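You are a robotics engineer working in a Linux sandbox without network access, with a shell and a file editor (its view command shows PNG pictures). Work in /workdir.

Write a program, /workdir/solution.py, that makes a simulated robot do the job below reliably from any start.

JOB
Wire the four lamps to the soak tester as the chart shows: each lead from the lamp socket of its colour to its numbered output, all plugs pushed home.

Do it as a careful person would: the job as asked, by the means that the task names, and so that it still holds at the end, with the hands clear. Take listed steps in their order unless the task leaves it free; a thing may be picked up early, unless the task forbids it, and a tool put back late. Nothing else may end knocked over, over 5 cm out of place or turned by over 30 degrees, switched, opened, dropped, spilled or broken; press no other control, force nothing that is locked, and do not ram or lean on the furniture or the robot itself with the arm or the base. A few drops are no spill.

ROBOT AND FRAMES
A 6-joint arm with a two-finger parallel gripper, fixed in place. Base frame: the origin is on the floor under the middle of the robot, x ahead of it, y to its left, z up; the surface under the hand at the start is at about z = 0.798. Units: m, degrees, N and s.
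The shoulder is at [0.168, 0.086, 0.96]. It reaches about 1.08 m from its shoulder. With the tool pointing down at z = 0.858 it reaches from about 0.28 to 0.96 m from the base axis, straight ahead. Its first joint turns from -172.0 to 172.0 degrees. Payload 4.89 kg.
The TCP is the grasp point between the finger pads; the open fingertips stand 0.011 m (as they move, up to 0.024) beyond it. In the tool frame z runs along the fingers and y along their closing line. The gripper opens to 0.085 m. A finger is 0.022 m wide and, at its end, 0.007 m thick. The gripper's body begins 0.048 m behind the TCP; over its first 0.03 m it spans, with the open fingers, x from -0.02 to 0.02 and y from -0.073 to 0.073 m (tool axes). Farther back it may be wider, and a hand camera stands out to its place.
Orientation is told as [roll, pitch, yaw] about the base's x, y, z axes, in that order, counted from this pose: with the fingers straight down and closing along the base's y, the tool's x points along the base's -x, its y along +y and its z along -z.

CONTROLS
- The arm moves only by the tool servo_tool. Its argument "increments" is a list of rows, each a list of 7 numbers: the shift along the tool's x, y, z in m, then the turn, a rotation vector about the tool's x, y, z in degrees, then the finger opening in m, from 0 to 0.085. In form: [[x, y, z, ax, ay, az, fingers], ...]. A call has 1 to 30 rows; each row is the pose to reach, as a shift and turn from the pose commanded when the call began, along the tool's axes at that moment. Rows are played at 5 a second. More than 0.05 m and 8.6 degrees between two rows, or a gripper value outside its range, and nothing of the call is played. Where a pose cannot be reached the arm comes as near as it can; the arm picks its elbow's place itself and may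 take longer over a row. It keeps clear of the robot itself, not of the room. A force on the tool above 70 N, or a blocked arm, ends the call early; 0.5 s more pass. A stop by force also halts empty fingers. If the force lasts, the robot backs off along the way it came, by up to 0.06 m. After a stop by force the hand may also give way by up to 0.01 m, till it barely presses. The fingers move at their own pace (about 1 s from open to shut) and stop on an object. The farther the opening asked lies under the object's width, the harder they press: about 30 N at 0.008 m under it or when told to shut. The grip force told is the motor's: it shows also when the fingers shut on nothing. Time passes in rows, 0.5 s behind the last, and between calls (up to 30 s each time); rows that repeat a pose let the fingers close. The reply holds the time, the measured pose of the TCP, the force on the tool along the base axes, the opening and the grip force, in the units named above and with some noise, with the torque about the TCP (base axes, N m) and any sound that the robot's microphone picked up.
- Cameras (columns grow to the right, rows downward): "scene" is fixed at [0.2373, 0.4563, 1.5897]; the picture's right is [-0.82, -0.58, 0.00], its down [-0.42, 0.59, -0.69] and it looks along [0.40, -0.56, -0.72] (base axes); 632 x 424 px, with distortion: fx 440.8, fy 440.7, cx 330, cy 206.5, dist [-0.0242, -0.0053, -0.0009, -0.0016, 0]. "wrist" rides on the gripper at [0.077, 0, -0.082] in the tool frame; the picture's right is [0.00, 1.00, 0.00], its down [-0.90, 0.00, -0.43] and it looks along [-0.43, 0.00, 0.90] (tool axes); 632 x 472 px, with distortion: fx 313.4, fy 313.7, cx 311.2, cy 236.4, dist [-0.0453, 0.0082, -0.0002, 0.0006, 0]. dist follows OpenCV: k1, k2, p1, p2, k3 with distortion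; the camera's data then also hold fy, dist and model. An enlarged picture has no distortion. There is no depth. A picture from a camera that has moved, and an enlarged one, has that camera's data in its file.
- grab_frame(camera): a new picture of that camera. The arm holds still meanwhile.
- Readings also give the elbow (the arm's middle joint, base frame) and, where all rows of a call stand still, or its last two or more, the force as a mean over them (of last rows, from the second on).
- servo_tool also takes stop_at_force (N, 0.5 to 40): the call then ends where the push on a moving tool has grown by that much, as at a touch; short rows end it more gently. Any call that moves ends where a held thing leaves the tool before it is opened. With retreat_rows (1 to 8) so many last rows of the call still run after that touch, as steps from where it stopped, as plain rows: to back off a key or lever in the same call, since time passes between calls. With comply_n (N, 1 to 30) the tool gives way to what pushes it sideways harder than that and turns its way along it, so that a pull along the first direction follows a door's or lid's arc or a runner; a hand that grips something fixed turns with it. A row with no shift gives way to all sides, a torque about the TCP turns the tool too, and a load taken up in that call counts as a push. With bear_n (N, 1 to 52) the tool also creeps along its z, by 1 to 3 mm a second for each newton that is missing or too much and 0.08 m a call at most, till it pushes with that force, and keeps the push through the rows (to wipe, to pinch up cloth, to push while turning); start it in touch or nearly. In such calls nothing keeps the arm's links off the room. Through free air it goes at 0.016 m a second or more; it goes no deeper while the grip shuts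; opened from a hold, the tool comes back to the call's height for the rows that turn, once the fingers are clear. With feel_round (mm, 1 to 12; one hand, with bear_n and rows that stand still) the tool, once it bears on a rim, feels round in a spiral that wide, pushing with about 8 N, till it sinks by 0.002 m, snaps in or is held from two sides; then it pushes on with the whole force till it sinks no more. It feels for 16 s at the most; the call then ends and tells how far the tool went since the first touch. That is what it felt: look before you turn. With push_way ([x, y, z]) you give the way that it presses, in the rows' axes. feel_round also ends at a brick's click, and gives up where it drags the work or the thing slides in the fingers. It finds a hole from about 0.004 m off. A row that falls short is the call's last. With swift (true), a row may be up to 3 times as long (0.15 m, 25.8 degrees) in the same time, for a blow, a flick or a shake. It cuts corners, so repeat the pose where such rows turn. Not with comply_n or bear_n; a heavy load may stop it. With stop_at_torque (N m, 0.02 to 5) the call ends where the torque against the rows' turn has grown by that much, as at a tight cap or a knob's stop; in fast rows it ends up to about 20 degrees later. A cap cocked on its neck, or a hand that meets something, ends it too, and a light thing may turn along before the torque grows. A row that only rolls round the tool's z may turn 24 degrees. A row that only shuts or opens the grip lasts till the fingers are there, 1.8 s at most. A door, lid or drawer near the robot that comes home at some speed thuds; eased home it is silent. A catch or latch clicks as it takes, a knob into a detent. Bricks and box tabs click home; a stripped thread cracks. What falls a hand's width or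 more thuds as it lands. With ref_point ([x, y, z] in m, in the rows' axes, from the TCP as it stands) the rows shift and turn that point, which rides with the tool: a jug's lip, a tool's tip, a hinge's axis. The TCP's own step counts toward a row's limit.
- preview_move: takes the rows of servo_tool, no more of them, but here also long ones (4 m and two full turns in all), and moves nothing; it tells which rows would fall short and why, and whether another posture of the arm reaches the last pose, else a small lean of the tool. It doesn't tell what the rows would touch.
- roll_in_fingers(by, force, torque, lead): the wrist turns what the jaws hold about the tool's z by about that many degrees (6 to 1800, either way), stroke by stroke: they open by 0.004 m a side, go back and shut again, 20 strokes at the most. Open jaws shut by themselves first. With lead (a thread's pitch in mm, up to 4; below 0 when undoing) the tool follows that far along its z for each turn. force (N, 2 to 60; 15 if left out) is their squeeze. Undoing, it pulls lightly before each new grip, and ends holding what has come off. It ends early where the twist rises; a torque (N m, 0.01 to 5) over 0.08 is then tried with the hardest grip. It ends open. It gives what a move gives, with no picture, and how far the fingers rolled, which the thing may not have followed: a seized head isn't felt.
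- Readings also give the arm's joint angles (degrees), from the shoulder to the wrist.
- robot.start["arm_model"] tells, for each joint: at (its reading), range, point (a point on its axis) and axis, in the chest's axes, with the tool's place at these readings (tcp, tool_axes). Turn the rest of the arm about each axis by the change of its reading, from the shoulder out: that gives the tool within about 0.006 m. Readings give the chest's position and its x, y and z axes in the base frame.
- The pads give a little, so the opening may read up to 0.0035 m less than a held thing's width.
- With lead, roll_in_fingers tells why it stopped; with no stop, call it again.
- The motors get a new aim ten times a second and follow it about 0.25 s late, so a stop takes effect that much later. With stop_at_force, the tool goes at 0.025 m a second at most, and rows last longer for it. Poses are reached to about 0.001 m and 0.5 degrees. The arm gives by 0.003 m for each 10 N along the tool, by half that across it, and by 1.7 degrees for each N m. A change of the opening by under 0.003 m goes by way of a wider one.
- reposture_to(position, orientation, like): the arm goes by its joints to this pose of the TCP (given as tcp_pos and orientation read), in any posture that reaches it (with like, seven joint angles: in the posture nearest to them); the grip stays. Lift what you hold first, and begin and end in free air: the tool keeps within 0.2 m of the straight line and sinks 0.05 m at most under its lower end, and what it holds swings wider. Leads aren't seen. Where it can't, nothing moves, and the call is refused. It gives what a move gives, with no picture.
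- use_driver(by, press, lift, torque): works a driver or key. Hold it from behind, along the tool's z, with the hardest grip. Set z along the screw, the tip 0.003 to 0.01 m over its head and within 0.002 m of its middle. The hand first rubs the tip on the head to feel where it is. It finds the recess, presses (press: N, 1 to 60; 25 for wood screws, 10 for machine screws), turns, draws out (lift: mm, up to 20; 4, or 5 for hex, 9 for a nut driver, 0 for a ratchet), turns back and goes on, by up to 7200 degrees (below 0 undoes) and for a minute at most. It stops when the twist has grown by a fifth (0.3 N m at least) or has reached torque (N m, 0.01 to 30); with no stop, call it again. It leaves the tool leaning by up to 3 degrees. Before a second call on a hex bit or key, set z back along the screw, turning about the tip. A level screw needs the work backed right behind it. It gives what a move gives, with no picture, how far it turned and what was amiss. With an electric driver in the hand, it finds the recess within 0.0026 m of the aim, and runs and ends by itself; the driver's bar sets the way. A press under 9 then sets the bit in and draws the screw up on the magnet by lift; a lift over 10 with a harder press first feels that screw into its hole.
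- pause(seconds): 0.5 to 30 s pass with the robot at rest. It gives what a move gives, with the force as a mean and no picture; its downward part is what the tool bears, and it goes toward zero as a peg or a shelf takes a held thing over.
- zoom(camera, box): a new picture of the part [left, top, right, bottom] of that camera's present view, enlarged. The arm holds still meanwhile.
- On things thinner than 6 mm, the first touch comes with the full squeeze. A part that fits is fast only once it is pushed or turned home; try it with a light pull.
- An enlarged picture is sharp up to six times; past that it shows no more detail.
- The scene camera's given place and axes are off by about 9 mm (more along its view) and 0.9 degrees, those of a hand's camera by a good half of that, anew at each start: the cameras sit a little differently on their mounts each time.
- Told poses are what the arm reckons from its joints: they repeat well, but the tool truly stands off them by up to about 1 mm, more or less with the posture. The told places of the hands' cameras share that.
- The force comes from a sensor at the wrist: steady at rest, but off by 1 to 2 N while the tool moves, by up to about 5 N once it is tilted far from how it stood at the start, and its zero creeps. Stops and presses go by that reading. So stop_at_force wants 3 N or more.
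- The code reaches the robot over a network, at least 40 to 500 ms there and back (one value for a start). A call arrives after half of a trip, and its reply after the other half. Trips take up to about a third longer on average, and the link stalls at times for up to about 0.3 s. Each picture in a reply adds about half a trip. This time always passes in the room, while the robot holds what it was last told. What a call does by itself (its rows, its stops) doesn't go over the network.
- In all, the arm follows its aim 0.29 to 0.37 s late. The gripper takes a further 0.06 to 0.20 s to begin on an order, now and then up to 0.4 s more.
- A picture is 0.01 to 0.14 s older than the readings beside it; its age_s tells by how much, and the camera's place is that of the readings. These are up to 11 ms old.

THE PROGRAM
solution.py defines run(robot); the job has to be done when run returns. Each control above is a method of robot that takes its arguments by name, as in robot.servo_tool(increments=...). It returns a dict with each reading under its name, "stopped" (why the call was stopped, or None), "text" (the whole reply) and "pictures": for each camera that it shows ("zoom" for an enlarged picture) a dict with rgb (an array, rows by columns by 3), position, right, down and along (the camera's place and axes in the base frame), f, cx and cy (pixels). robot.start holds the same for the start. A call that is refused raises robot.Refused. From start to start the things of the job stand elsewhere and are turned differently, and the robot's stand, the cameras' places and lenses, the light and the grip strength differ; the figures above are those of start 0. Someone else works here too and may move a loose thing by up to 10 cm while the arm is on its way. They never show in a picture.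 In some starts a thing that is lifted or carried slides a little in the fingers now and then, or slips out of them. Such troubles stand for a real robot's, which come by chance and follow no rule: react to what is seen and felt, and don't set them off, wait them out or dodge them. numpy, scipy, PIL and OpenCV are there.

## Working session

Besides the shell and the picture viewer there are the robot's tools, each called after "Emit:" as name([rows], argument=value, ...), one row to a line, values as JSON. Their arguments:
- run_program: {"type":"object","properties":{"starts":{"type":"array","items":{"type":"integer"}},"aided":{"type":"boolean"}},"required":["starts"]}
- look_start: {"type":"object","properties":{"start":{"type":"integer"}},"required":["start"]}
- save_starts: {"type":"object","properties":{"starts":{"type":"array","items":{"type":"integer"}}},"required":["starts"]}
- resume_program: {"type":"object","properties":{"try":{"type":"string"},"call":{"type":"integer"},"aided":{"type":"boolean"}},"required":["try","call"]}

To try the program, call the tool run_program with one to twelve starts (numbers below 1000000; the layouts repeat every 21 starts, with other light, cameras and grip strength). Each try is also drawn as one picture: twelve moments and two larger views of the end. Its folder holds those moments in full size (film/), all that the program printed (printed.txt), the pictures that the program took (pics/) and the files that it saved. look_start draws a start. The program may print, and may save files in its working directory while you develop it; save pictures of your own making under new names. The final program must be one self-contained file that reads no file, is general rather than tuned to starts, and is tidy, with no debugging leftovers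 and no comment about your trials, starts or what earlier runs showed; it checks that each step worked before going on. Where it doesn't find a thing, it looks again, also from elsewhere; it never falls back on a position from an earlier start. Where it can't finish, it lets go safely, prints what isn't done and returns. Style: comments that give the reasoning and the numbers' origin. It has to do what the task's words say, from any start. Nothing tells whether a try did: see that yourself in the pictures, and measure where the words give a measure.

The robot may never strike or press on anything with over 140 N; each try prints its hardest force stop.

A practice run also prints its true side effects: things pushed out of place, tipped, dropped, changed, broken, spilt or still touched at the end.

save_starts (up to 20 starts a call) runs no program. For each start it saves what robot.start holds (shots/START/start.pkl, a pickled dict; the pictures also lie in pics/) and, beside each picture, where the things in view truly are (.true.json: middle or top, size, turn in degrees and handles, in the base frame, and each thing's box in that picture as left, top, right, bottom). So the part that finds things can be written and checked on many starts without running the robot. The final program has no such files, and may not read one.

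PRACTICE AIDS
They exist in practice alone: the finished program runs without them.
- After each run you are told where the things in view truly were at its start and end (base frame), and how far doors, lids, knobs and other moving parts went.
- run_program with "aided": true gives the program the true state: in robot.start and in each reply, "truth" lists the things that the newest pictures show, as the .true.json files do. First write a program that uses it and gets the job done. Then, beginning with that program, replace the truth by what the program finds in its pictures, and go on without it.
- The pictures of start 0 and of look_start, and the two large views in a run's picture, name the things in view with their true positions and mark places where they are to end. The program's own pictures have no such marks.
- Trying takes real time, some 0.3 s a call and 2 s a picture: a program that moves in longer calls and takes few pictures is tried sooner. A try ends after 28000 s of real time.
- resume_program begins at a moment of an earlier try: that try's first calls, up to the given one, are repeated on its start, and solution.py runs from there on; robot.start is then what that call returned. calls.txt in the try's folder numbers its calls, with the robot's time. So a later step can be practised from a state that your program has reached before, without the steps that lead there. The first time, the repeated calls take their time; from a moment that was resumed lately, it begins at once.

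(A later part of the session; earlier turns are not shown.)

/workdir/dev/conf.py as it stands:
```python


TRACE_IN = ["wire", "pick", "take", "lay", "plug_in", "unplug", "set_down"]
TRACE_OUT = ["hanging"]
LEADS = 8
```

Emit:
run_program(starts=[0,1,2,3,4,5,6,7,8,9,12,13], aided=true)

```text
start 0: the program ran to its end; ended at 255 s after 122 calls; force stops 0; side effects: none; picture: runs/015_start0/film.png
truly, at the start (base frame, m): orange test lead middle [0.624, 0.036, 0.743]; orange plug middle [0.477, 0.023, 0.747], turned -79.0 degrees; orange plug middle [0.77, 0.027, 0.747], turned -95.0 degrees; blue test lead middle [0.605, -0.558, 0.743]; blue plug middle [0.458, -0.551, 0.747], turned -93.0 degrees; orange test lead middle [0.532, 0.064, 0.743]; orange plug middle [0.388, 0.059, 0.747], turned -87.0 degrees; orange plug middle [0.676, 0.067, 0.747], turned -89.0 degrees; blue test lead middle [0.663, -0.628, 0.743]; blue plug middle [0.52, -0.609, 0.747], turned -97.0 degrees; blue plug middle [0.806, -0.644, 0.747], turned -95.0 degrees; orange test lead middle [0.54, 0.122, 0.743]; orange plug middle [0.394, 0.115, 0.747], turned -88.0 degrees; orange plug middle [0.687, 0.127, 0.747], turned -88.0 degrees; blue test lead middle [0.571, -0.627, 0.745]; blue plug middle [0.426, -0.644, 0.747], turned -88.0 degrees
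truly, at the end (base frame, m): orange test lead middle [0.595, -0.31, 0.825]; orange plug middle [0.675, -0.29, 0.813], turned -145.0 degrees; orange plug middle [0.468, -0.263, 0.804], turned 72.0 degrees; blue test lead middle [0.584, -0.42, 0.829]; blue plug middle [0.675, -0.41, 0.813], turned -159.0 degrees; blue plug middle [0.454, -0.381, 0.801], turned 86.0 degrees; orange test lead middle [0.606, -0.07, 0.816]; orange plug middle [0.675, -0.05, 0.813], turned -167.0 degrees; orange plug middle [0.546, 0.007, 0.752], turned 31.0 degrees; blue test lead middle [0.661, -0.63, 0.743]; blue plug middle [0.804, -0.644, 0.748], turned -96.0 degrees; orange test lead middle [0.54, 0.122, 0.743]; orange plug middle [0.394, 0.115, 0.747], turned -88.0 degrees; orange plug middle [0.687, 0.127, 0.747], turned -88.0 degrees; blue test lead middle [0.62, -0.214, 0.825]; blue plug middle [0.495, -0.191, 0.814], turned -118.0 degrees

start 1: the program crashed; ended at 197 s after 96 calls; force stops 0; side effects: none; picture: runs/015_start1/film.png
truly, at the start (base frame, m): orange test lead middle [0.6, 0.188, 0.743]; orange plug middle [0.453, 0.196, 0.747], turned -93.0 degrees; orange plug middle [0.746, 0.179, 0.747], turned -93.0 degrees; blue test lead middle [0.58, -0.406, 0.743]; blue plug middle [0.434, -0.402, 0.747], turned -91.0 degrees; blue plug middle [0.727, -0.408, 0.747], turned -91.0 degrees; orange test lead middle [0.716, 0.26, 0.743]; orange plug middle [0.573, 0.251, 0.747], turned -88.0 degrees; orange plug middle [0.859, 0.271, 0.747], turned -87.0 degrees; blue test lead middle [0.713, -0.445, 0.743]; blue plug middle [0.57, -0.443, 0.748], turned -93.0 degrees; blue plug middle [0.857, -0.436, 0.748], turned -84.0 degrees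; orange test lead middle [0.624, 0.305, 0.744]; orange plug middle [0.49, 0.365, 0.747], turned -114.0 degrees; orange plug middle [0.755, 0.238, 0.748], turned -118.0 degrees; blue test lead middle [0.637, -0.472, 0.743]
truly, at the end (base frame, m): orange test lead middle [0.642, -0.16, 0.825]; orange plug middle [0.725, -0.14, 0.813], turned -143.0 degrees; orange plug middle [0.515, -0.113, 0.804], turned 67.0 degrees; blue test lead middle [0.63, -0.323, 0.807]; blue plug middle [0.488, -0.306, 0.814], turned -108.0 degrees; blue plug middle [0.744, -0.27, 0.808], turned -10.0 degrees; orange test lead middle [0.716, 0.26, 0.743]; orange plug middle [0.859, 0.271, 0.747], turned -87.0 degrees; blue test lead middle [0.602, -0.008, 0.785]; blue plug middle [0.466, 0.015, 0.758], turned -89.0 degrees; blue plug middle [0.726, -0.019, 0.808], turned -50.0 degrees; orange test lead middle [0.624, 0.305, 0.744]; orange plug middle [0.49, 0.365, 0.747], turned -114.0 degrees; orange plug middle [0.755, 0.238, 0.748], turned -118.0 degrees; blue test lead middle [0.64, -0.486, 0.743]; blue plug middle [0.494, -0.491, 0.748], turned -94.0 degrees

Traceback (most recent call last):
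  File "solution.py", line 1475, in run
    arm.move([(down + 0.4 * (end - down), r)], centre, step=0.02); snap("0.4", look)
    ~~~~~~~~^^^^^^^^^^^^^^^^^^^^^^^^^^^^^^^^^^^^^^^^^^^^^^^^^^^^^
  File "solution.py", line 251, in move
    raise Trouble(f"a move ended early: {self.stopped}")
<run_path>.Trouble: a move ended early: stopped in row 5: the arm was blocked (forearm on something outside); the commanded pose is now the measured one

During handling of the above exception, another exception occurred:

Traceback (most recent call last):
  File "solution.py", line 1536, in run
    try: _run(_Robot(robot))
         ~~~~^^^^^^^^^^^^^^^
  File "solution.py", line 1479, in run
    log("TROUBLE", e); job.withdraw()
                       ~~~~~~~~~~~~^^
  File "solution.py", line 1075, in withdraw
    return arm.move(stations, step=0.025)
           ~~~~~~~~^^^^^^^^^^^^^^^^^^^^^^
  File "solution.py", line 251, in move
    raise Trouble(f"a move ended early: {self.stopped}")
<run_path>.Trouble: a move ended early: out of reach

start 2: the program ran to its end; ended at 196 s after 99 calls; force stops 0; side effects: none; picture: runs/015_start2/film.png
truly, at the start (base frame, m): orange test lead middle [0.526, 0.175, 0.743]; orange plug middle [0.379, 0.182, 0.747], turned -92.0 degrees; orange plug middle [0.673, 0.173, 0.747], turned -90.0 degrees; blue test lead middle [0.634, -0.42, 0.743]; orange test lead middle [0.602, 0.204, 0.743]; orange plug middle [0.462, 0.236, 0.747], turned -103.0 degrees; orange plug middle [0.742, 0.172, 0.747], turned -105.0 degrees; blue test lead middle [0.625, -0.472, 0.743]; blue plug middle [0.483, -0.457, 0.747], turned -96.0 degrees; blue plug middle [0.768, -0.486, 0.747], turned -96.0 degrees; orange test lead middle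 [0.532, 0.253, 0.743]; orange plug middle [0.386, 0.239, 0.747], turned -85.0 degrees; orange plug middle [0.678, 0.265, 0.747], turned -85.0 degrees; blue test lead middle [0.553, -0.484, 0.743]; blue plug middle [0.406, -0.471, 0.747], turned -95.0 degrees; blue plug middle [0.699, -0.494, 0.747], turned -94.0 degrees
truly, at the end (base frame, m): orange test lead middle [0.526, 0.175, 0.743]; orange plug middle [0.379, 0.182, 0.747], turned -92.0 degrees; blue test lead middle [0.586, -0.281, 0.836]; blue plug middle [0.675, -0.26, 0.813], turned -158.0 degrees; blue plug middle [0.461, -0.234, 0.804], turned 65.0 degrees; orange test lead middle [0.6, 0.199, 0.743]; orange plug middle [0.461, 0.235, 0.747], turned -108.0 degrees; orange plug middle [0.741, 0.171, 0.748], turned -102.0 degrees; blue test lead middle [0.624, -0.478, 0.743]; blue plug middle [0.767, -0.487, 0.748], turned -94.0 degrees; orange test lead middle [0.59, -0.154, 0.843]; orange plug middle [0.675, -0.14, 0.813], turned -142.0 degrees; orange plug middle [0.463, -0.113, 0.804], turned 63.0 degrees; blue test lead middle [0.603, -0.062, 0.825]; blue plug middle [0.675, -0.02, 0.813], turned -159.0 degrees; blue plug middle [0.472, -0.044, 0.814], turned 68.0 degrees

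start 3: the program ran to its end; ended at 245 s after 114 calls; force stops 0; side effects: none; picture: runs/015_start3/film.png
truly, at the start (base frame, m): orange test lead middle [0.499, 0.125, 0.743]; orange plug middle [0.352, 0.119, 0.747], turned -88.0 degrees; orange plug middle [0.645, 0.129, 0.747], turned -88.0 degrees; blue test lead middle [0.509, -0.45, 0.743]; blue plug middle [0.362, -0.452, 0.747], turned -89.0 degrees; blue plug middle [0.656, -0.447, 0.747], turned -89.0 degrees; orange test lead middle [0.517, 0.182, 0.743]; orange plug middle [0.374, 0.192, 0.747], turned -93.0 degrees; orange plug middle [0.661, 0.175, 0.747], turned -93.0 degrees; blue test lead middle [0.507, -0.501, 0.743]; blue plug middle [0.363, -0.5, 0.747], turned -90.0 degrees; blue plug middle [0.651, -0.5, 0.747], turned -90.0 degrees; orange test lead middle [0.567, 0.256, 0.743]; orange plug middle [0.43, 0.307, 0.747], turned -109.0 degrees; orange plug middle [0.706, 0.214, 0.747], turned -101.0 degrees; blue test lead middle [0.487, -0.549, 0.743]
truly, at the end (base frame, m): orange test lead middle [0.499, 0.124, 0.743]; orange plug middle [0.352, 0.118, 0.748], turned -89.0 degrees; orange plug middle [0.646, 0.13, 0.748], turned -88.0 degrees; blue test lead middle [0.535, -0.091, 0.83]; blue plug middle [0.625, -0.07, 0.813], turned -159.0 degrees; blue plug middle [0.41, -0.043, 0.804], turned 62.0 degrees; orange test lead middle [0.542, -0.226, 0.834]; orange plug middle [0.625, -0.19, 0.813], turned -158.0 degrees; orange plug middle [0.421, -0.189, 0.814], turned 58.0 degrees; blue test lead middle [0.557, -0.331, 0.823]; blue plug middle [0.625, -0.31, 0.813], turned -157.0 degrees; blue plug middle [0.437, -0.283, 0.804], turned 84.0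 degrees; orange test lead middle [0.642, 0.107, 0.811]; orange plug middle [0.556, 0.126, 0.752], turned -79.0 degrees; orange plug middle [0.625, 0.05, 0.813], turned 13.0 degrees; blue test lead middle [0.487, -0.553, 0.743]

start 4: the program ran to its end; ended at 218 s after 96 calls; force stops 0; side effects: none; picture: runs/015_start4/film.png
truly, at the start (base frame, m): orange test lead middle [0.49, 0.128, 0.743]; orange plug middle [0.343, 0.128, 0.747], turned -89.0 degrees; orange plug middle [0.637, 0.13, 0.747], turned -87.0 degrees; blue test lead middle [0.578, -0.465, 0.743]; blue plug middle [0.432, -0.478, 0.747], turned -85.0 degrees; blue plug middle [0.725, -0.451, 0.747], turned -85.0 degrees; orange test lead middle [0.606, 0.139, 0.743]; orange plug middle [0.463, 0.151, 0.747], turned -94.0 degrees; orange plug middle [0.749, 0.127, 0.747], turned -95.0 degrees; blue test lead middle [0.495, -0.488, 0.743]; blue plug middle [0.352, -0.496, 0.747], turned -86.0 degrees; blue plug middle [0.639, -0.478, 0.747], turned -86.0 degrees; orange test lead middle [0.551, 0.193, 0.743]; orange plug middle [0.405, 0.213, 0.747], turned -98.0 degrees; orange plug middle [0.696, 0.172, 0.747], turned -98.0 degrees; blue test lead middle [0.55, -0.555, 0.743]
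truly, at the end (base frame, m): orange test lead middle [0.49, 0.129, 0.743]; orange plug middle [0.343, 0.129, 0.748], turned -89.0 degrees; orange plug middle [0.637, 0.131, 0.748], turned -87.0 degrees; blue test lead middle [0.536, -0.076, 0.832]; blue plug middle [0.625, -0.07, 0.813], turned -158.0 degrees; orange test lead middle [0.552, 0.035, 0.814]; orange plug middle [0.625, 0.05, 0.813], turned -166.0 degrees; orange plug middle [0.465, 0.105, 0.753], turned 59.0 degrees; blue test lead middle [0.537, -0.33, 0.839]; blue plug middle [0.625, -0.31, 0.813], turned -162.0 degrees; blue plug middle [0.418, -0.284, 0.804], turned 61.0 degrees; orange test lead middle [0.551, 0.193, 0.743]; orange plug middle [0.405, 0.213, 0.747], turned -98.0 degrees; orange plug middle [0.696, 0.172, 0.747], turned -98.0 degrees; blue test lead middle [0.545, -0.566, 0.743]; blue plug middle [0.398, -0.559, 0.748], turned -98.0 degrees

start 5: the program ran to its end; ended at 237 s after 113 calls; force stops 0; side effects: none; picture: runs/015_start5/film.png
truly, at the start (base frame, m): orange test lead middle [0.658, 0.092, 0.743]; orange plug middle [0.511, 0.086, 0.747], turned -88.0 degrees; orange plug middle [0.804, 0.096, 0.747], turned -88.0 degrees; blue test lead middle [0.64, -0.514, 0.743]; blue plug middle [0.494, -0.51, 0.747], turned -91.0 degrees; blue plug middle [0.787, -0.517, 0.747], turned -91.0 degrees; orange test lead middle [0.724, 0.127, 0.743]; orange plug middle [0.581, 0.132, 0.747], turned -92.0 degrees; orange plug middle [0.868, 0.122, 0.747], turned -92.0 degrees; blue test lead middle [0.657, -0.551, 0.743]; blue plug middle [0.513, -0.55, 0.747], turned -90.0 degrees; blue plug middle [0.801, -0.55, 0.747], turned -90.0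 degrees; orange test lead middle [0.696, 0.178, 0.743]; orange plug middle [0.549, 0.167, 0.747], turned -86.0 degrees; orange plug middle [0.842, 0.188, 0.747], turned -86.0 degrees; blue test lead middle [0.733, -0.626, 0.743]
truly, at the end (base frame, m): orange test lead middle [0.696, -0.262, 0.825]; orange plug middle [0.775, -0.24, 0.813], turned -143.0 degrees; orange plug middle [0.573, -0.213, 0.804], turned 68.0 degrees; blue test lead middle [0.687, -0.37, 0.839]; blue plug middle [0.775, -0.36, 0.813], turned -159.0 degrees; blue plug middle [0.59, -0.321, 0.767], turned 35.0 degrees; orange test lead middle [0.75, -0.039, 0.805]; orange plug middle [0.775, 0.001, 0.813], turned -165.0 degrees; orange plug middle [0.719, 0.037, 0.757], turned 180.0 degrees; blue test lead middle [0.674, -0.137, 0.84]; blue plug middle [0.537, -0.126, 0.814], turned -101.0 degrees; blue plug middle [0.775, -0.119, 0.814], turned 29.0 degrees; orange test lead middle [0.696, 0.178, 0.743]; orange plug middle [0.549, 0.167, 0.747], turned -86.0 degrees; orange plug middle [0.842, 0.188, 0.747], turned -86.0 degrees; blue test lead middle [0.733, -0.626, 0.743]

start 6: the program ran to its end; ended at 236 s after 120 calls; force stops 0; side effects: none; picture: runs/015_start6/film.png
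truly, at the start (base frame, m): orange test lead middle [0.665, 0.234, 0.743]; orange plug middle [0.518, 0.23, 0.747], turned -89.0 degrees; orange plug middle [0.812, 0.237, 0.747], turned -89.0 degrees; blue test lead middle [0.676, -0.365, 0.743]; blue plug middle [0.53, -0.365, 0.747], turned -90.0 degrees; blue plug middle [0.823, -0.363, 0.747], turned -90.0 degrees; orange test lead middle [0.757, 0.269, 0.743]; orange plug middle [0.617, 0.3, 0.747], turned -102.0 degrees; orange plug middle [0.897, 0.238, 0.747], turned -103.0 degrees; blue test lead middle [0.692, -0.401, 0.743]; blue plug middle [0.548, -0.403, 0.747], turned -89.0 degrees; blue plug middle [0.836, -0.397, 0.747], turned -89.0 degrees; orange test lead middle [0.662, 0.312, 0.743]; orange plug middle [0.516, 0.319, 0.747], turned -93.0 degrees; orange plug middle [0.809, 0.303, 0.747], turned -93.0 degrees; blue test lead middle [0.742, -0.466, 0.743]
truly, at the end (base frame, m): orange test lead middle [0.694, -0.114, 0.828]; orange plug middle [0.775, -0.09, 0.813], turned -140.0 degrees; orange plug middle [0.572, -0.063, 0.804], turned 63.0 degrees; blue test lead middle [0.683, -0.23, 0.835]; blue plug middle [0.775, -0.21, 0.813], turned -158.0 degrees; blue plug middle [0.558, -0.184, 0.804], turned 61.0 degrees; orange test lead middle [0.766, 0.199, 0.791]; orange plug middle [0.662, 0.245, 0.748], turned -99.0 degrees; orange plug middle [0.775, 0.151, 0.814], turned 29.0 degrees; blue test lead middle [0.681, 0.002, 0.838]; blue plug middle [0.549, 0.027, 0.814], turned -110.0 degrees; blue plug middle [0.775, 0.03, 0.813], turned 31.0 degrees; orange test lead middle [0.662, 0.314, 0.743]; orange plug middle [0.516, 0.32, 0.748], turned -92.0 degrees; orange plug middle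 [0.809, 0.305, 0.748], turned -96.0 degrees; blue test lead middle [0.742, -0.47, 0.743]

start 7: the program ran to its end; ended at 187 s after 103 calls; force stops 0; side effects: none; picture: runs/015_start7/film.png
truly, at the start (base frame, m): orange test lead middle [0.618, 0.202, 0.743]; orange plug middle [0.473, 0.179, 0.747], turned -81.0 degrees; orange plug middle [0.763, 0.228, 0.747], turned -80.0 degrees; blue test lead middle [0.647, -0.418, 0.743]; blue plug middle [0.501, -0.404, 0.747], turned -95.0 degrees; blue plug middle [0.793, -0.431, 0.747], turned -95.0 degrees; orange test lead middle [0.662, 0.203, 0.744]; orange plug middle [0.525, 0.246, 0.747], turned -110.0 degrees; orange plug middle [0.803, 0.173, 0.747], turned -100.0 degrees; blue test lead middle [0.555, -0.44, 0.743]; blue plug middle [0.411, -0.44, 0.747], turned -89.0 degrees; blue plug middle [0.698, -0.437, 0.747], turned -89.0 degrees; orange test lead middle [0.53, 0.226, 0.743]; orange plug middle [0.392, 0.177, 0.747], turned -71.0 degrees; orange plug middle [0.669, 0.275, 0.747], turned -71.0 degrees; blue test lead middle [0.538, -0.502, 0.743]
truly, at the end (base frame, m): orange test lead middle [0.618, 0.201, 0.743]; orange plug middle [0.473, 0.181, 0.748], turned -83.0 degrees; orange plug middle [0.762, 0.228, 0.748], turned -78.0 degrees; blue test lead middle [0.606, -0.282, 0.822]; blue plug middle [0.485, -0.233, 0.805], turned 92.0 degrees; orange test lead middle [0.614, 0.17, 0.746]; orange plug middle [0.48, 0.217, 0.748], turned -116.0 degrees; orange plug middle [0.756, 0.167, 0.748], turned -82.0 degrees; blue test lead middle [0.583, -0.034, 0.839]; blue plug middle [0.458, 0.007, 0.803], turned -126.0 degrees; blue plug middle [0.675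, -0.02, 0.813], turned 38.0 degrees; orange test lead middle [0.597, -0.161, 0.84]; orange plug middle [0.475, -0.114, 0.804], turned 62.0 degrees; blue test lead middle [0.539, -0.51, 0.743]; blue plug middle [0.685, -0.504, 0.748], turned -85.0 degrees; orange test lead middle [0.645, 0.333, 0.743]

start 8: the program ran to its end; ended at 221 s after 114 calls; force stops 0; side effects: none; picture: runs/015_start8/film.png
truly, at the start (base frame, m): orange test lead middle [0.641, 0.111, 0.743]; orange plug middle [0.494, 0.104, 0.747], turned -88.0 degrees; orange plug middle [0.787, 0.117, 0.747], turned -89.0 degrees; blue test lead middle [0.679, -0.491, 0.743]; blue plug middle [0.533, -0.499, 0.747], turned -87.0 degrees; blue plug middle [0.826, -0.483, 0.747], turned -87.0 degrees; orange test lead middle [0.564, 0.113, 0.745]; orange plug middle [0.422, 0.13, 0.747], turned -93.0 degrees; orange plug middle [0.698, 0.066, 0.747], turned -114.0 degrees; blue test lead middle [0.604, -0.547, 0.743]; blue plug middle [0.463, -0.551, 0.747], turned -77.0 degrees; blue plug middle [0.736, -0.595, 0.747], turned -121.0 degrees; orange test lead middle [0.658, 0.204, 0.743]; orange plug middle [0.516, 0.17, 0.747], turned -82.0 degrees; orange plug middle [0.8, 0.243, 0.747], turned -76.0 degrees; blue test lead middle [0.538, -0.589, 0.743]
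truly, at the end (base frame, m): orange test lead middle [0.596, -0.003, 0.824]; orange plug middle [0.675, 0.0, 0.813], turned -156.0 degrees; orange plug middle [0.516, 0.075, 0.756], turned 37.0 degrees; blue test lead middle [0.581, -0.132, 0.842]; blue plug middle [0.675, -0.12, 0.813], turned -157.0 degrees; blue plug middle [0.453, -0.092, 0.802], turned 63.0 degrees; orange test lead middle [0.6, -0.264, 0.833]; orange plug middle [0.675, -0.24, 0.813], turned -105.0 degrees; orange plug middle [0.483, -0.214, 0.804], turned 55.0 degrees; blue test lead middle [0.587, -0.379, 0.831]; blue plug middle [0.675, -0.36, 0.813], turned -140.0 degrees; blue plug middle [0.463, -0.333, 0.804], turned 59.0 degrees; orange test lead middle [0.658, 0.204, 0.743]; orange plug middle [0.516, 0.17, 0.747], turned -82.0 degrees; orange plug middle [0.8, 0.243, 0.747], turned -76.0 degrees; blue test lead middle [0.537, -0.592, 0.743]

start 9: the program ran to its end; ended at 288 s after 131 calls; force stops 0; side effects: none; picture: runs/015_start9/film.png
truly, at the start (base frame, m): orange test lead middle [0.558, -0.279, 0.743]; orange plug middle [0.455, -0.175, 0.747], turned -136.0 degrees; orange plug middle [0.66, -0.385, 0.747], turned -136.0 degrees; blue test lead middle [0.133, -0.709, 0.743]; blue plug middle [0.026, -0.609, 0.747], turned -133.0 degrees; blue plug middle [0.241, -0.809, 0.747], turned -133.0 degrees; orange test lead middle [0.589, -0.254, 0.743]; orange plug middle [0.491, -0.149, 0.747], turned -137.0 degrees; orange plug middle [0.689, -0.358, 0.747], turned -137.0 degrees; blue test lead middle [0.179, -0.797, 0.743]; blue plug middle [0.082, -0.69, 0.747], turned -137.0 degrees; blue plug middle [0.277, -0.902, 0.747],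 turned -137.0 degrees; orange test lead middle [0.708, -0.315, 0.743]; orange plug middle [0.613, -0.202, 0.747], turned -140.0 degrees; orange plug middle [0.801, -0.428, 0.747], turned -140.0 degrees; blue test lead middle [0.105, -0.795, 0.743]
truly, at the end (base frame, m): orange test lead middle [0.339, -0.556, 0.843]; orange plug middle [0.414, -0.612, 0.813], turned 172.0 degrees; orange plug middle [0.279, -0.438, 0.803], turned 14.0 degrees; blue test lead middle [0.262, -0.669, 0.805]; blue plug middle [0.335, -0.695, 0.808], turned 178.0 degrees; blue plug middle [0.21, -0.54, 0.805], turned 101.0 degrees; orange test lead middle [0.494, -0.421, 0.832]; orange plug middle [0.583, -0.442, 0.813], turned 148.0 degrees; orange plug middle [0.432, -0.319, 0.814], turned 7.0 degrees; blue test lead middle [0.423, -0.481, 0.83]; blue plug middle [0.499, -0.527, 0.813], turned 161.0 degrees; blue plug middle [0.37, -0.361, 0.804], turned 18.0 degrees; orange test lead middle [0.708, -0.315, 0.743]; orange plug middle [0.613, -0.202, 0.747], turned -140.0 degrees; blue test lead middle [0.102, -0.797, 0.743]; blue plug middle [-0.003, -0.694, 0.748], turned -134.0 degrees

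start 12: the program ran to its end; ended at 217 s after 112 calls; force stops 0; side effects: none; picture: runs/015_start12/film.png
truly, at the start (base frame, m): orange test lead middle [0.634, 0.15, 0.743]; orange plug middle [0.489, 0.126, 0.747], turned -81.0 degrees; orange plug middle [0.779, 0.173, 0.747], turned -81.0 degrees; blue test lead middle [0.654, -0.458, 0.743]; blue plug middle [0.509, -0.444, 0.747], turned -100.0 degrees; blue plug middle [0.8, -0.465, 0.747], turned -95.0 degrees; orange test lead middle [0.53, 0.163, 0.743]; orange plug middle [0.387, 0.147, 0.747], turned -83.0 degrees; orange plug middle [0.673, 0.181, 0.747], turned -83.0 degrees; blue test lead middle [0.534, -0.486, 0.743]; blue plug middle [0.392, -0.467, 0.748], turned -99.0 degrees; blue plug middle [0.677, -0.503, 0.748], turned -97.0 degrees; orange test lead middle [0.537, 0.228, 0.743]; orange plug middle [0.391, 0.217, 0.747], turned -86.0 degrees; orange plug middle [0.684, 0.237, 0.747], turned -86.0 degrees; blue test lead middle [0.613, -0.534, 0.743]
truly, at the end (base frame, m): orange test lead middle [0.601, -0.22, 0.808]; orange plug middle [0.695, -0.192, 0.807], turned -164.0 degrees; orange plug middle [0.47, -0.163, 0.804], turned 69.0 degrees; blue test lead middle [0.586, -0.332, 0.842]; blue plug middle [0.675, -0.309, 0.814], turned -159.0 degrees; blue plug middle [0.467, -0.284, 0.804], turned 59.0 degrees; orange test lead middle [0.609, 0.028, 0.817]; orange plug middle [0.675, 0.05, 0.813], turned -162.0 degrees; orange plug middle [0.555, 0.106, 0.753], turned 29.0 degrees; blue test lead middle [0.582, -0.082, 0.839]; blue plug middle [0.675, -0.07, 0.813], turned -155.0 degrees; blue plug middle [0.458, -0.042, 0.802], turned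 62.0 degrees; orange test lead middle [0.537, 0.228, 0.743]; blue test lead middle [0.612, -0.536, 0.743]; blue plug middle [0.466, -0.55, 0.748], turned -85.0 degrees; blue plug middle [0.758, -0.524, 0.748], turned -86.0 degrees

start 13: the program crashed; ended at 106 s after 48 calls; force stops 0; side effects: none; picture: runs/015_start13/film.png
truly, at the start (base frame, m): orange test lead middle [0.329, 0.455, 0.743]; orange plug middle [0.22, 0.357, 0.747], turned -48.0 degrees; orange plug middle [0.439, 0.552, 0.747], turned -48.0 degrees; blue test lead middle [0.755, 0.043, 0.743]; blue plug middle [0.657, -0.066, 0.747], turned -42.0 degrees; blue plug middle [0.853, 0.152, 0.747], turned -42.0 degrees; orange test lead middle [0.301, 0.487, 0.743]; orange plug middle [0.199, 0.386, 0.747], turned -45.0 degrees; orange plug middle [0.402, 0.589, 0.747], turned -45.0 degrees; blue test lead middle [0.795, 0.027, 0.743]; blue plug middle [0.696, -0.078, 0.747], turned -43.0 degrees; blue plug middle [0.892, 0.132, 0.747], turned -43.0 degrees; orange test lead middle [0.304, 0.59, 0.743]; orange plug middle [0.215, 0.472, 0.747], turned -37.0 degrees; orange plug middle [0.393, 0.706, 0.747], turned -37.0 degrees; blue test lead middle [0.9, 0.07, 0.743]
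truly, at the end (base frame, m): orange test lead middle [0.274, 0.526, 0.749]; orange plug middle [0.164, 0.572, 0.751], turned -45.0 degrees; orange plug middle [0.326, 0.399, 0.757], turned 177.0 degrees; blue test lead middle [0.677, 0.156, 0.833]; blue plug middle [0.732, 0.223, 0.813], turned -113.0 degrees; orange test lead middle [0.301, 0.487, 0.743]; orange plug middle [0.2, 0.385, 0.748], turned -45.0 degrees; orange plug middle [0.403, 0.589, 0.747], turned -45.0 degrees; blue test lead middle [0.797, 0.022, 0.743]; blue plug middle [0.697, -0.08, 0.748], turned -49.0 degrees; blue plug middle [0.892, 0.13, 0.748], turned -42.0 degrees; orange test lead middle [0.303, 0.59, 0.743]; orange plug middle [0.215, 0.473, 0.748], turned -37.0 degrees; orange plug middle [0.392, 0.707, 0.748], turned -37.0 degrees; blue test lead middle [0.9, 0.07, 0.743]; blue plug middle [0.806, -0.042, 0.747], turned -40.0 degrees

Traceback (most recent call last):
  File "solution.py", line 1467, in run
    job.hoist(np.r_[(target - hang)[:2], fx.pose[2] + job.CARRY_Z], r)
    ~~~~~~~~~^^^^^^^^^^^^^^^^^^^^^^^^^^^^^^^^^^^^^^^^^^^^^^^^^^^^^^^^^
  File "solution.py", line 1252, in hoist
    arm.move([(*start, 0.015), *rising], step=0.03)
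    ~~~~~~~~^^^^^^^^^^^^^^^^^^^^^^^^^^^^^^^^^^^^^^^
  File "solution.py", line 251, in move
    raise Trouble(f"a move ended early: {self.stopped}")
<run_path>.Trouble: a move ended early: out of reach

During handling of the above exception, another exception occurred:

Traceback (most recent call last):
  File "solution.py", line 1536, in run
    try: _run(_Robot(robot))
         ~~~~^^^^^^^^^^^^^^^
  File "solution.py", line 1479, in run
    log("TROUBLE", e); job.withdraw()
                       ~~~~~~~~~~~~^^
  File "solution.py", line 1075, in withdraw
    return arm.move(stations, step=0.025)
           ~~~~~~~~^^^^^^^^^^^^^^^^^^^^^^
  File "solution.py", line 251, in move
    raise Trouble(f"a move ended early: {self.stopped}")
<run_path>.Trouble: a move ended early: out of reach
```

```bash
cd /workdir && ls && ls runs | tail -30 && ls runs/015_start0 && wc -l src/*.py dev/*.py && cat dev/build.sh dev/brief.sh
```

```text
dev
pics
runs
shots
solution.py
src
start0
tmp
010_start0
010_start1
010_start4
010_start6
011_start0
011_start4
012_start0
012_start4
013_start0
013_start1
013_start4
013_start6
014_start0
014_start1
014_start3
014_start4
014_start6
014_start7
015_start0
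015_start1
015_start12
015_start13
015_start2
015_start3
015_start4
015_start5
015_start6
015_start7
015_start8
015_start9
calls.txt
film
film.png
log.txt
pics
printed.txt
solution.py
    81 src/a_head.py
   207 src/b_arm.py
   276 src/c_view.py
   242 src/d_plug.py
    72 src/e_chart.py
   152 src/f_plan.py
   407 src/g_job.py
    85 dev/base.py
     5 dev/conf.py
    58 dev/debug.py
    25 dev/e1.py
    37 dev/e10.py
    19 dev/e2.py
    32 dev/e3.py
    44 dev/e4.py
    47 dev/e5.py
    74 dev/e6.py
    37 dev/e7.py
    36 dev/e8.py
    34 dev/e9.py
    14 dev/land.py
    27 dev/lib.py
    16 dev/mont.py
     7 dev/pics.py
  2034 total
#!/bin/bash
cd /workdir
if [ "$1" = clean ]; then cat src/*.py | grep -v '# DEV$' > solution.py; else cat src/*.py dev/conf.py $1 dev/debug.py > solution.py; fi
python3 -c "compile(open('solution.py').read(),'s','exec')" && wc -l solution.py
#!/bin/bash
# brief.sh RUN : condensed log
grep -v "push \|ring \|> plug_in\|> pick\|heard: snap\|CAL\|CHART" /workdir/runs/$1/printed.txt | sed 's/held=\[[^]]*\]//; s/Plug(//g; s/Grip(//; s/  */ /g' | cut -c1-${2:-170}
```

```bash
cd /workdir && cat src/a_head.py src/b_arm.py
```

```text
"""Wire four lamps to the soak tester as the chart shows."""

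import functools
import re

import cv2
import numpy as np
from scipy.ndimage import gaussian_filter1d, label, map_coordinates
from scipy.optimize import least_squares, linear_sum_assignment
from scipy.signal import convolve
from scipy.spatial.transform import Rotation

UP = np.array([0.0, 0.0, 1.0])
TOOL_DOWN = np.diag([-1.0, 1.0, -1.0])  # tool axes at orientation [0, 0, 0]

# The plug, measured in enlarged pictures: a coloured cylinder with the pin at
# its front and a black sleeve at its back.  Its "centre" is the cylinder's.
PLUG_R, PLUG_HALF, PIN, SLEEVE = 0.0075, 0.013, 0.010, 0.010
CORD_R, CORD_LENGTH = 0.002, 0.255

# The fixture, triangulated from hand-camera pictures.  Its frame has the origin
# amid the row of lamp sockets, in their face; x runs to the tester, y along the
# row towards lamp A and output 1.  Where it stands is found anew in every run.
PITCH = 0.06
COLUMN_Y = 0.21 - PITCH * np.arange(8)
SOCKETS = np.array([[0.0, y, 0.0] for y in COLUMN_Y]
                   + [[0.08, y, 0.0048] for y in COLUMN_Y])
RING_R = [0.0149] * 8 + [0.0125] * 8
TABLE_Z, RIM_Z, STRIP_Z = -0.0561, 0.003, 0.011
LAMP_Y = (0.18, 0.06, -0.06, -0.18)
STRIP_Y = [y + side for y in LAMP_Y for side in (0.025, -0.025)]
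# Its solid parts as boxes: x from, to; y from, to; top.
SOLIDS = np.array(
    [[-2.0, 2.0, -2.0, 2.0, TABLE_Z],                                # table
     [-0.215, 0.115, -0.252, 0.252, -0.045],                         # base board
     [0.055, 0.110, -0.247, 0.247, 0.0048],                          # tester
     [0.108, 0.116, -0.247, 0.247, 0.047]]                           # its number plate
    + [[-0.185, -0.045, y - 0.0515, y + 0.0515, RIM_Z] for y in LAMP_Y]
    + [[-0.180, -0.050, y - 0.0175, y + 0.0175, STRIP_Z] for y in STRIP_Y]
    + [[-0.018, 0.018, y - 0.049, y + 0.049, 0.0] for y in LAMP_Y]   # socket boxes
    + [[-0.207, -0.022, y - 0.016, y + 0.016, 0.0] for y in LAMP_Y])  # lamp clamps

# The fingertips stand this far beyond the TCP at openings under 0.035 m.
TIP_Z, FINGER_HALF = 0.0237, 0.011


class Trouble(Exception):
    """A step did not work out; the caller looks again and retries."""


# ---------------------------------------------------------------- geometry

def unit(v):
    v = np.asarray(v, float)
    return v / np.linalg.norm(v, axis=-1, keepdims=True)


def turn(rotation_vector):
    """Rotation matrix of a rotation vector in degrees."""
    return Rotation.from_rotvec(np.asarray(rotation_vector, float), degrees=True).as_matrix()


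def turn_of(matrix):
    return Rotation.from_matrix(matrix).as_rotvec(degrees=True)


def turn_onto(a, b):
    """The smallest rotation that takes direction a to direction b."""
    axis = np.cross(a, b)
    size = np.linalg.norm(axis)
    return turn(axis / max(size, 1e-12) * np.degrees(np.arctan2(size, a @ b)))


def level(v):
    return unit([v[0], v[1], 0.0])


def segment_distance(points, a, b):
    """Distance of points from the segment a-b."""
    t = np.clip((points - a) @ (b - a) / max((b - a) @ (b - a), 1e-12), 0, 1)
    return np.linalg.norm(points - a - t[..., None] * (b - a), axis=-1)


# ---------------------------------------------------------------- the arm

class Kinematics:
    """The arm's model, used to see beforehand whether a move can be made."""

    def __init__(self, start):
        model = start["arm_model"]
        self.used = [i for i, axis in enumerate(model["axis"]) if np.any(axis)]
        chest, axes = np.array(start["chest position"]), np.array(start["chest axes"])
        self.at = np.array(model["at"])[self.used]
        self.low, self.high = np.array(model["range"])[self.used].T
        self.points = chest + np.array(model["point"])[self.used] @ axes
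        self.axes = unit(np.array(model["axis"])[self.used] @ axes)
        self.tcp = chest + np.array(model["tcp"]) @ axes
        self.tool = Rotation.from_matrix((np.array(model["tool_axes"]) @ axes).T).as_matrix()

    def forward(self, q):
        """TCP, tool axes, and each joint's point and axis at joint angles q."""
        rot, shift = np.eye(3), np.zeros(3)
        points, axes = np.empty((6, 3)), np.empty((6, 3))
        for i, step in enumerate(turn(self.axes * (q - self.at)[:, None])):
            points[i], axes[i] = rot @ self.points[i] + shift, rot @ self.axes[i]
            rot = rot @ step
            shift = points[i] - rot @ self.points[i]
        return rot @ self.tcp + shift, rot @ self.tool, points, axes

    def follow(self, q, position, rot):
        """Joint angles for a pose, reached from q; None if it is too near a limit."""
        q = np.array(q, float)
        for _ in range(40):
            p, r, points, axes = self.forward(q)
            error = np.r_[position - p, np.radians(turn_of(rot @ r.T))]
            if np.abs(error).max() < 5e-4:
                return q if self.margin(q) > 0 else None
            jacobian = np.vstack([np.cross(axes, p - points).T, axes.T])
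            step = jacobian.T @ np.linalg.solve(jacobian @ jacobian.T + 1e-4 * np.eye(6), error)
            q += np.degrees(step) * min(1.0, 0.4 / np.abs(step).max())
        return None

    def margin(self, q):
        """Degrees to spare.  The model is good to 6 mm only, so the elbow stays
        18 degrees bent; the wrist stays 20 degrees off its singular posture."""
        return min((q - self.low).min() - 6, (self.high - q).min() - 6,
                   q[2] - 18, q[4] - 20, 160 - q[4])

    def solve(self, position, rot):
        """Joint angles for a pose in the posture of the start, whatever the way there."""
        wrist = position - 0.24 * rot[:, 2] - self.points[0]
        bearing = np.degrees(np.arctan2(wrist[1], wrist[0]) - np.arcsin(
            min(0.9, 0.134 / np.hypot(wrist[0], wrist[1]))))  # 0.134: the wrist's side offset
        q = np.array([bearing, 20.0, 90.0, 110.0, 90.0, 0.0])
        _, r, _, axes = self.forward(q)
        twist = turn_of(turn_onto(rot[:, 2], r[:, 2]) @ rot @ r.T) @ axes[5]
        for spin in (twist, twist - 360 * np.sign(twist)):
            q[5] = spin
            found = self.follow(q, position, rot) if abs(spin) < 230 else None
            if found is not None:
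                return found
        return None

    def balls(self, q):
        """Balls (x, y, z, radius) round the forearm's end and the wrist joints."""
        _, _, points, axes = self.forward(q)
        elbow, first, second, third = points[2:]
        centres = [first + 0.3 * (elbow - first), first, first + 0.2 * (first - second),
                   (first + second) / 2, second, second + 0.2 * (second - third),
                   (second + third) / 2, third, third - 0.02 * axes[5], third + 0.05 * axes[5]]
        return np.c_[centres, np.full(len(centres), 0.052)]


@functools.lru_cache
def hand_balls(opening):
    """Balls (x, y, z, radius) in tool axes that fill the hand and its camera,
    after the given finger sizes and pictures of the linkage."""
    half = opening / 2
    balls = [[0, 0, -0.095, 0.042], [0, 0, -0.13, 0.042], [0, 0, -0.16, 0.042],
             [0, 0, -0.07, 0.026], [-0.04, 0, -0.115, 0.018],
             [0.082, 0, -0.093, 0.021], [0.055, 0, -0.11, 0.015]]
    for side in (-1, 1):
        for x in (-0.009, 0.0, 0.009):
            balls += [[x, side * (half + y), TIP_Z - 0.002, 0.002] for y in (0.002, 0.005)]
            balls += [[x * 0.8, side * (half + 0.004), TIP_Z - z, 0.004] for z in (0.009, 0.018)]
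        for x in (-0.006, 0.006):
            balls += [[x, side * (half + 0.006), -0.004, 0.006],
                      [x, side * (half + 0.011), -0.019, 0.008],
                      [x, side * (half + 0.025), -0.028, 0.008],
                      [x * 2, side * (half / 2 + 0.012), -0.042, 0.009]]
        balls += [[0, side * (half * 0.75 + 0.034), -0.041, 0.01],
                  [0, side * (half * 0.5 + 0.044), -0.055, 0.01],
                  [0, side * (half * 0.2 + 0.056), -0.07, 0.011],
                  [0, side * 0.044, -0.078, 0.012]]
    return np.array(balls, float)


class Arm:
    """Moves the tool.  Rows count from the commanded pose, so that is kept here."""

    ROW_M, ROW_DEG, ROWS = 0.049, 8.4, 30  # just under servo_tool's limits

    def __init__(self, robot):
        self.robot = robot
        self.model = Kinematics(robot.start)
        self.heard = []  # the sounds during the last move
        self.take(robot.start)
        self.aim_p, self.aim_r = self.p, self.r
        self.opening = min(robot.start["width"], 0.085)

    def take(self, reply):
        self.p = np.array(reply["tcp_pos"])
        self.r = Rotation.from_euler("xyz", reply["orientation"], degrees=True).as_matrix() @ TOOL_DOWN
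        self.q = np.array(reply["joint angles"])[self.model.used]
        self.force = np.array(reply.get("mean force", reply["contact_force"]))
        self.width = reply["width"]
        self.stopped = reply["stopped"]
        self.heard += re.findall(r"heard: (.*)", reply["text"])

    def play(self, poses, **options):
        """Run the poses as rows; False if the robot ended them early."""
        self.heard = []
        while poses:
            rows = []
            for p, r in poses[:self.ROWS]:
                spin = turn_of(self.aim_r.T @ r)
                if rows and np.linalg.norm(spin) > 150:  # rotation vectors wrap at 180
                    break
                rows.append([*map(float, self.aim_r.T @ (p - self.aim_p)), *map(float, spin),
                             float(self.opening)])
            reply = self.robot.servo_tool(increments=rows, **options)
            self.take(reply)
            if self.stopped or "out of reach" in reply["text"]:
                self.aim_p, self.aim_r = self.p, self.r
                self.stopped = self.stopped or "out of reach"
                return False
            self.aim_p, self.aim_r = poses[len(rows) - 1]
            poses = poses[len(rows):]
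        return True

    def rows(self, stations, point=np.zeros(3), step=ROW_M, start=None):
        """Poses that take a point of the tool along straight lines.  A station is
        (place, tool axes) or (place, tool axes, step)."""
        last_p, last_r = start or (self.aim_p, self.aim_r)
        poses = []
        for station in stations:
            place, rot = station[:2]
            origin, spin = last_p + last_r @ point, turn_of(last_r.T @ rot)
            angle = np.linalg.norm(spin)
            length = np.linalg.norm(place - origin) + np.radians(angle) * np.linalg.norm(point)
            count = int(np.ceil(max(length / (station[2:] or [step])[0], angle / self.ROW_DEG, 1e-6)))
            for t in np.arange(1, count + 1) / count:
                r = last_r @ turn(spin * t)
                poses.append((origin + (place - origin) * t - r @ point, r))
            last_p, last_r = poses[-1]
        return poses

    def joints_along(self, poses, q=None):
        """The joint angles at each pose, or None if the arm cannot follow them."""
        q, found = self.q if q is None else q, []
        for p, r in poses:
            q = self.model.follow(q, p, r)
            if q is None:
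                return None
            found.append(q)
        return found

    def move(self, stations, point=np.zeros(3), step=ROW_M, rest=0):
        poses = self.rows(stations, point, step)
        if not self.play(poses + poses[-1:] * rest):
            raise Trouble(f"a move ended early: {self.stopped}")

    def shift(self, offset, step=ROW_M, rest=0):
        self.move([(self.aim_p + offset, self.aim_r)], step=step, rest=rest)

    def glide(self, places, point, step=0.04):
        """Take a point of the tool through places without setting a hanging lead swinging:
        the path is averaged twice over the swing's period of 0.9 s, which is 4.5 rows."""
        path = np.array([p for p, _ in self.rows([(place, self.aim_r) for place in places], point, step)])
        period = np.array([0.25, 1, 1, 1, 1, 0.25]) / 4.5
        steps = convolve(np.diff(path, axis=0, prepend=[self.aim_p]), np.convolve(period, period)[:, None])
        self.move([(p, self.aim_r) for p in self.aim_p + np.cumsum(steps, axis=0)])

    def rest(self, seconds):
        self.take(self.robot.pause(seconds=seconds))

    def grip(self, opening):
        self.opening = opening
        self.play([(self.aim_p, self.aim_r)])

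    def swing(self, p, r, start=None, q=None):
        """Stations to a pose.  They turn the tool the way the joints allow, which
        may be the long way round, and bow in where the line leaves the reach."""
        from_p, from_r = start or (self.aim_p, self.aim_r)
        q = self.q if q is None else q
        goal = self.model.solve(p, r)
        if goal is None:
            return None
        options = [[(p, r)]]
        middle = [self.model.forward(q + (goal - q) * t)[:2] for t in (0.25, 0.5, 0.75)]
        options.append([(from_p + (p - from_p) * t, m[1]) for t, m in zip((0.25, 0.5, 0.75), middle)]
                       + [(p, r)])
        options.append([(np.maximum(m[0], [-9, -9, min(from_p[2], p[2])]), m[1]) for m in middle]
                       + [(p, r)])
        for stations in options:
            if self.joints_along(self.rows(stations, start=(from_p, from_r)), q) is not None:
                return stations
        return None
```

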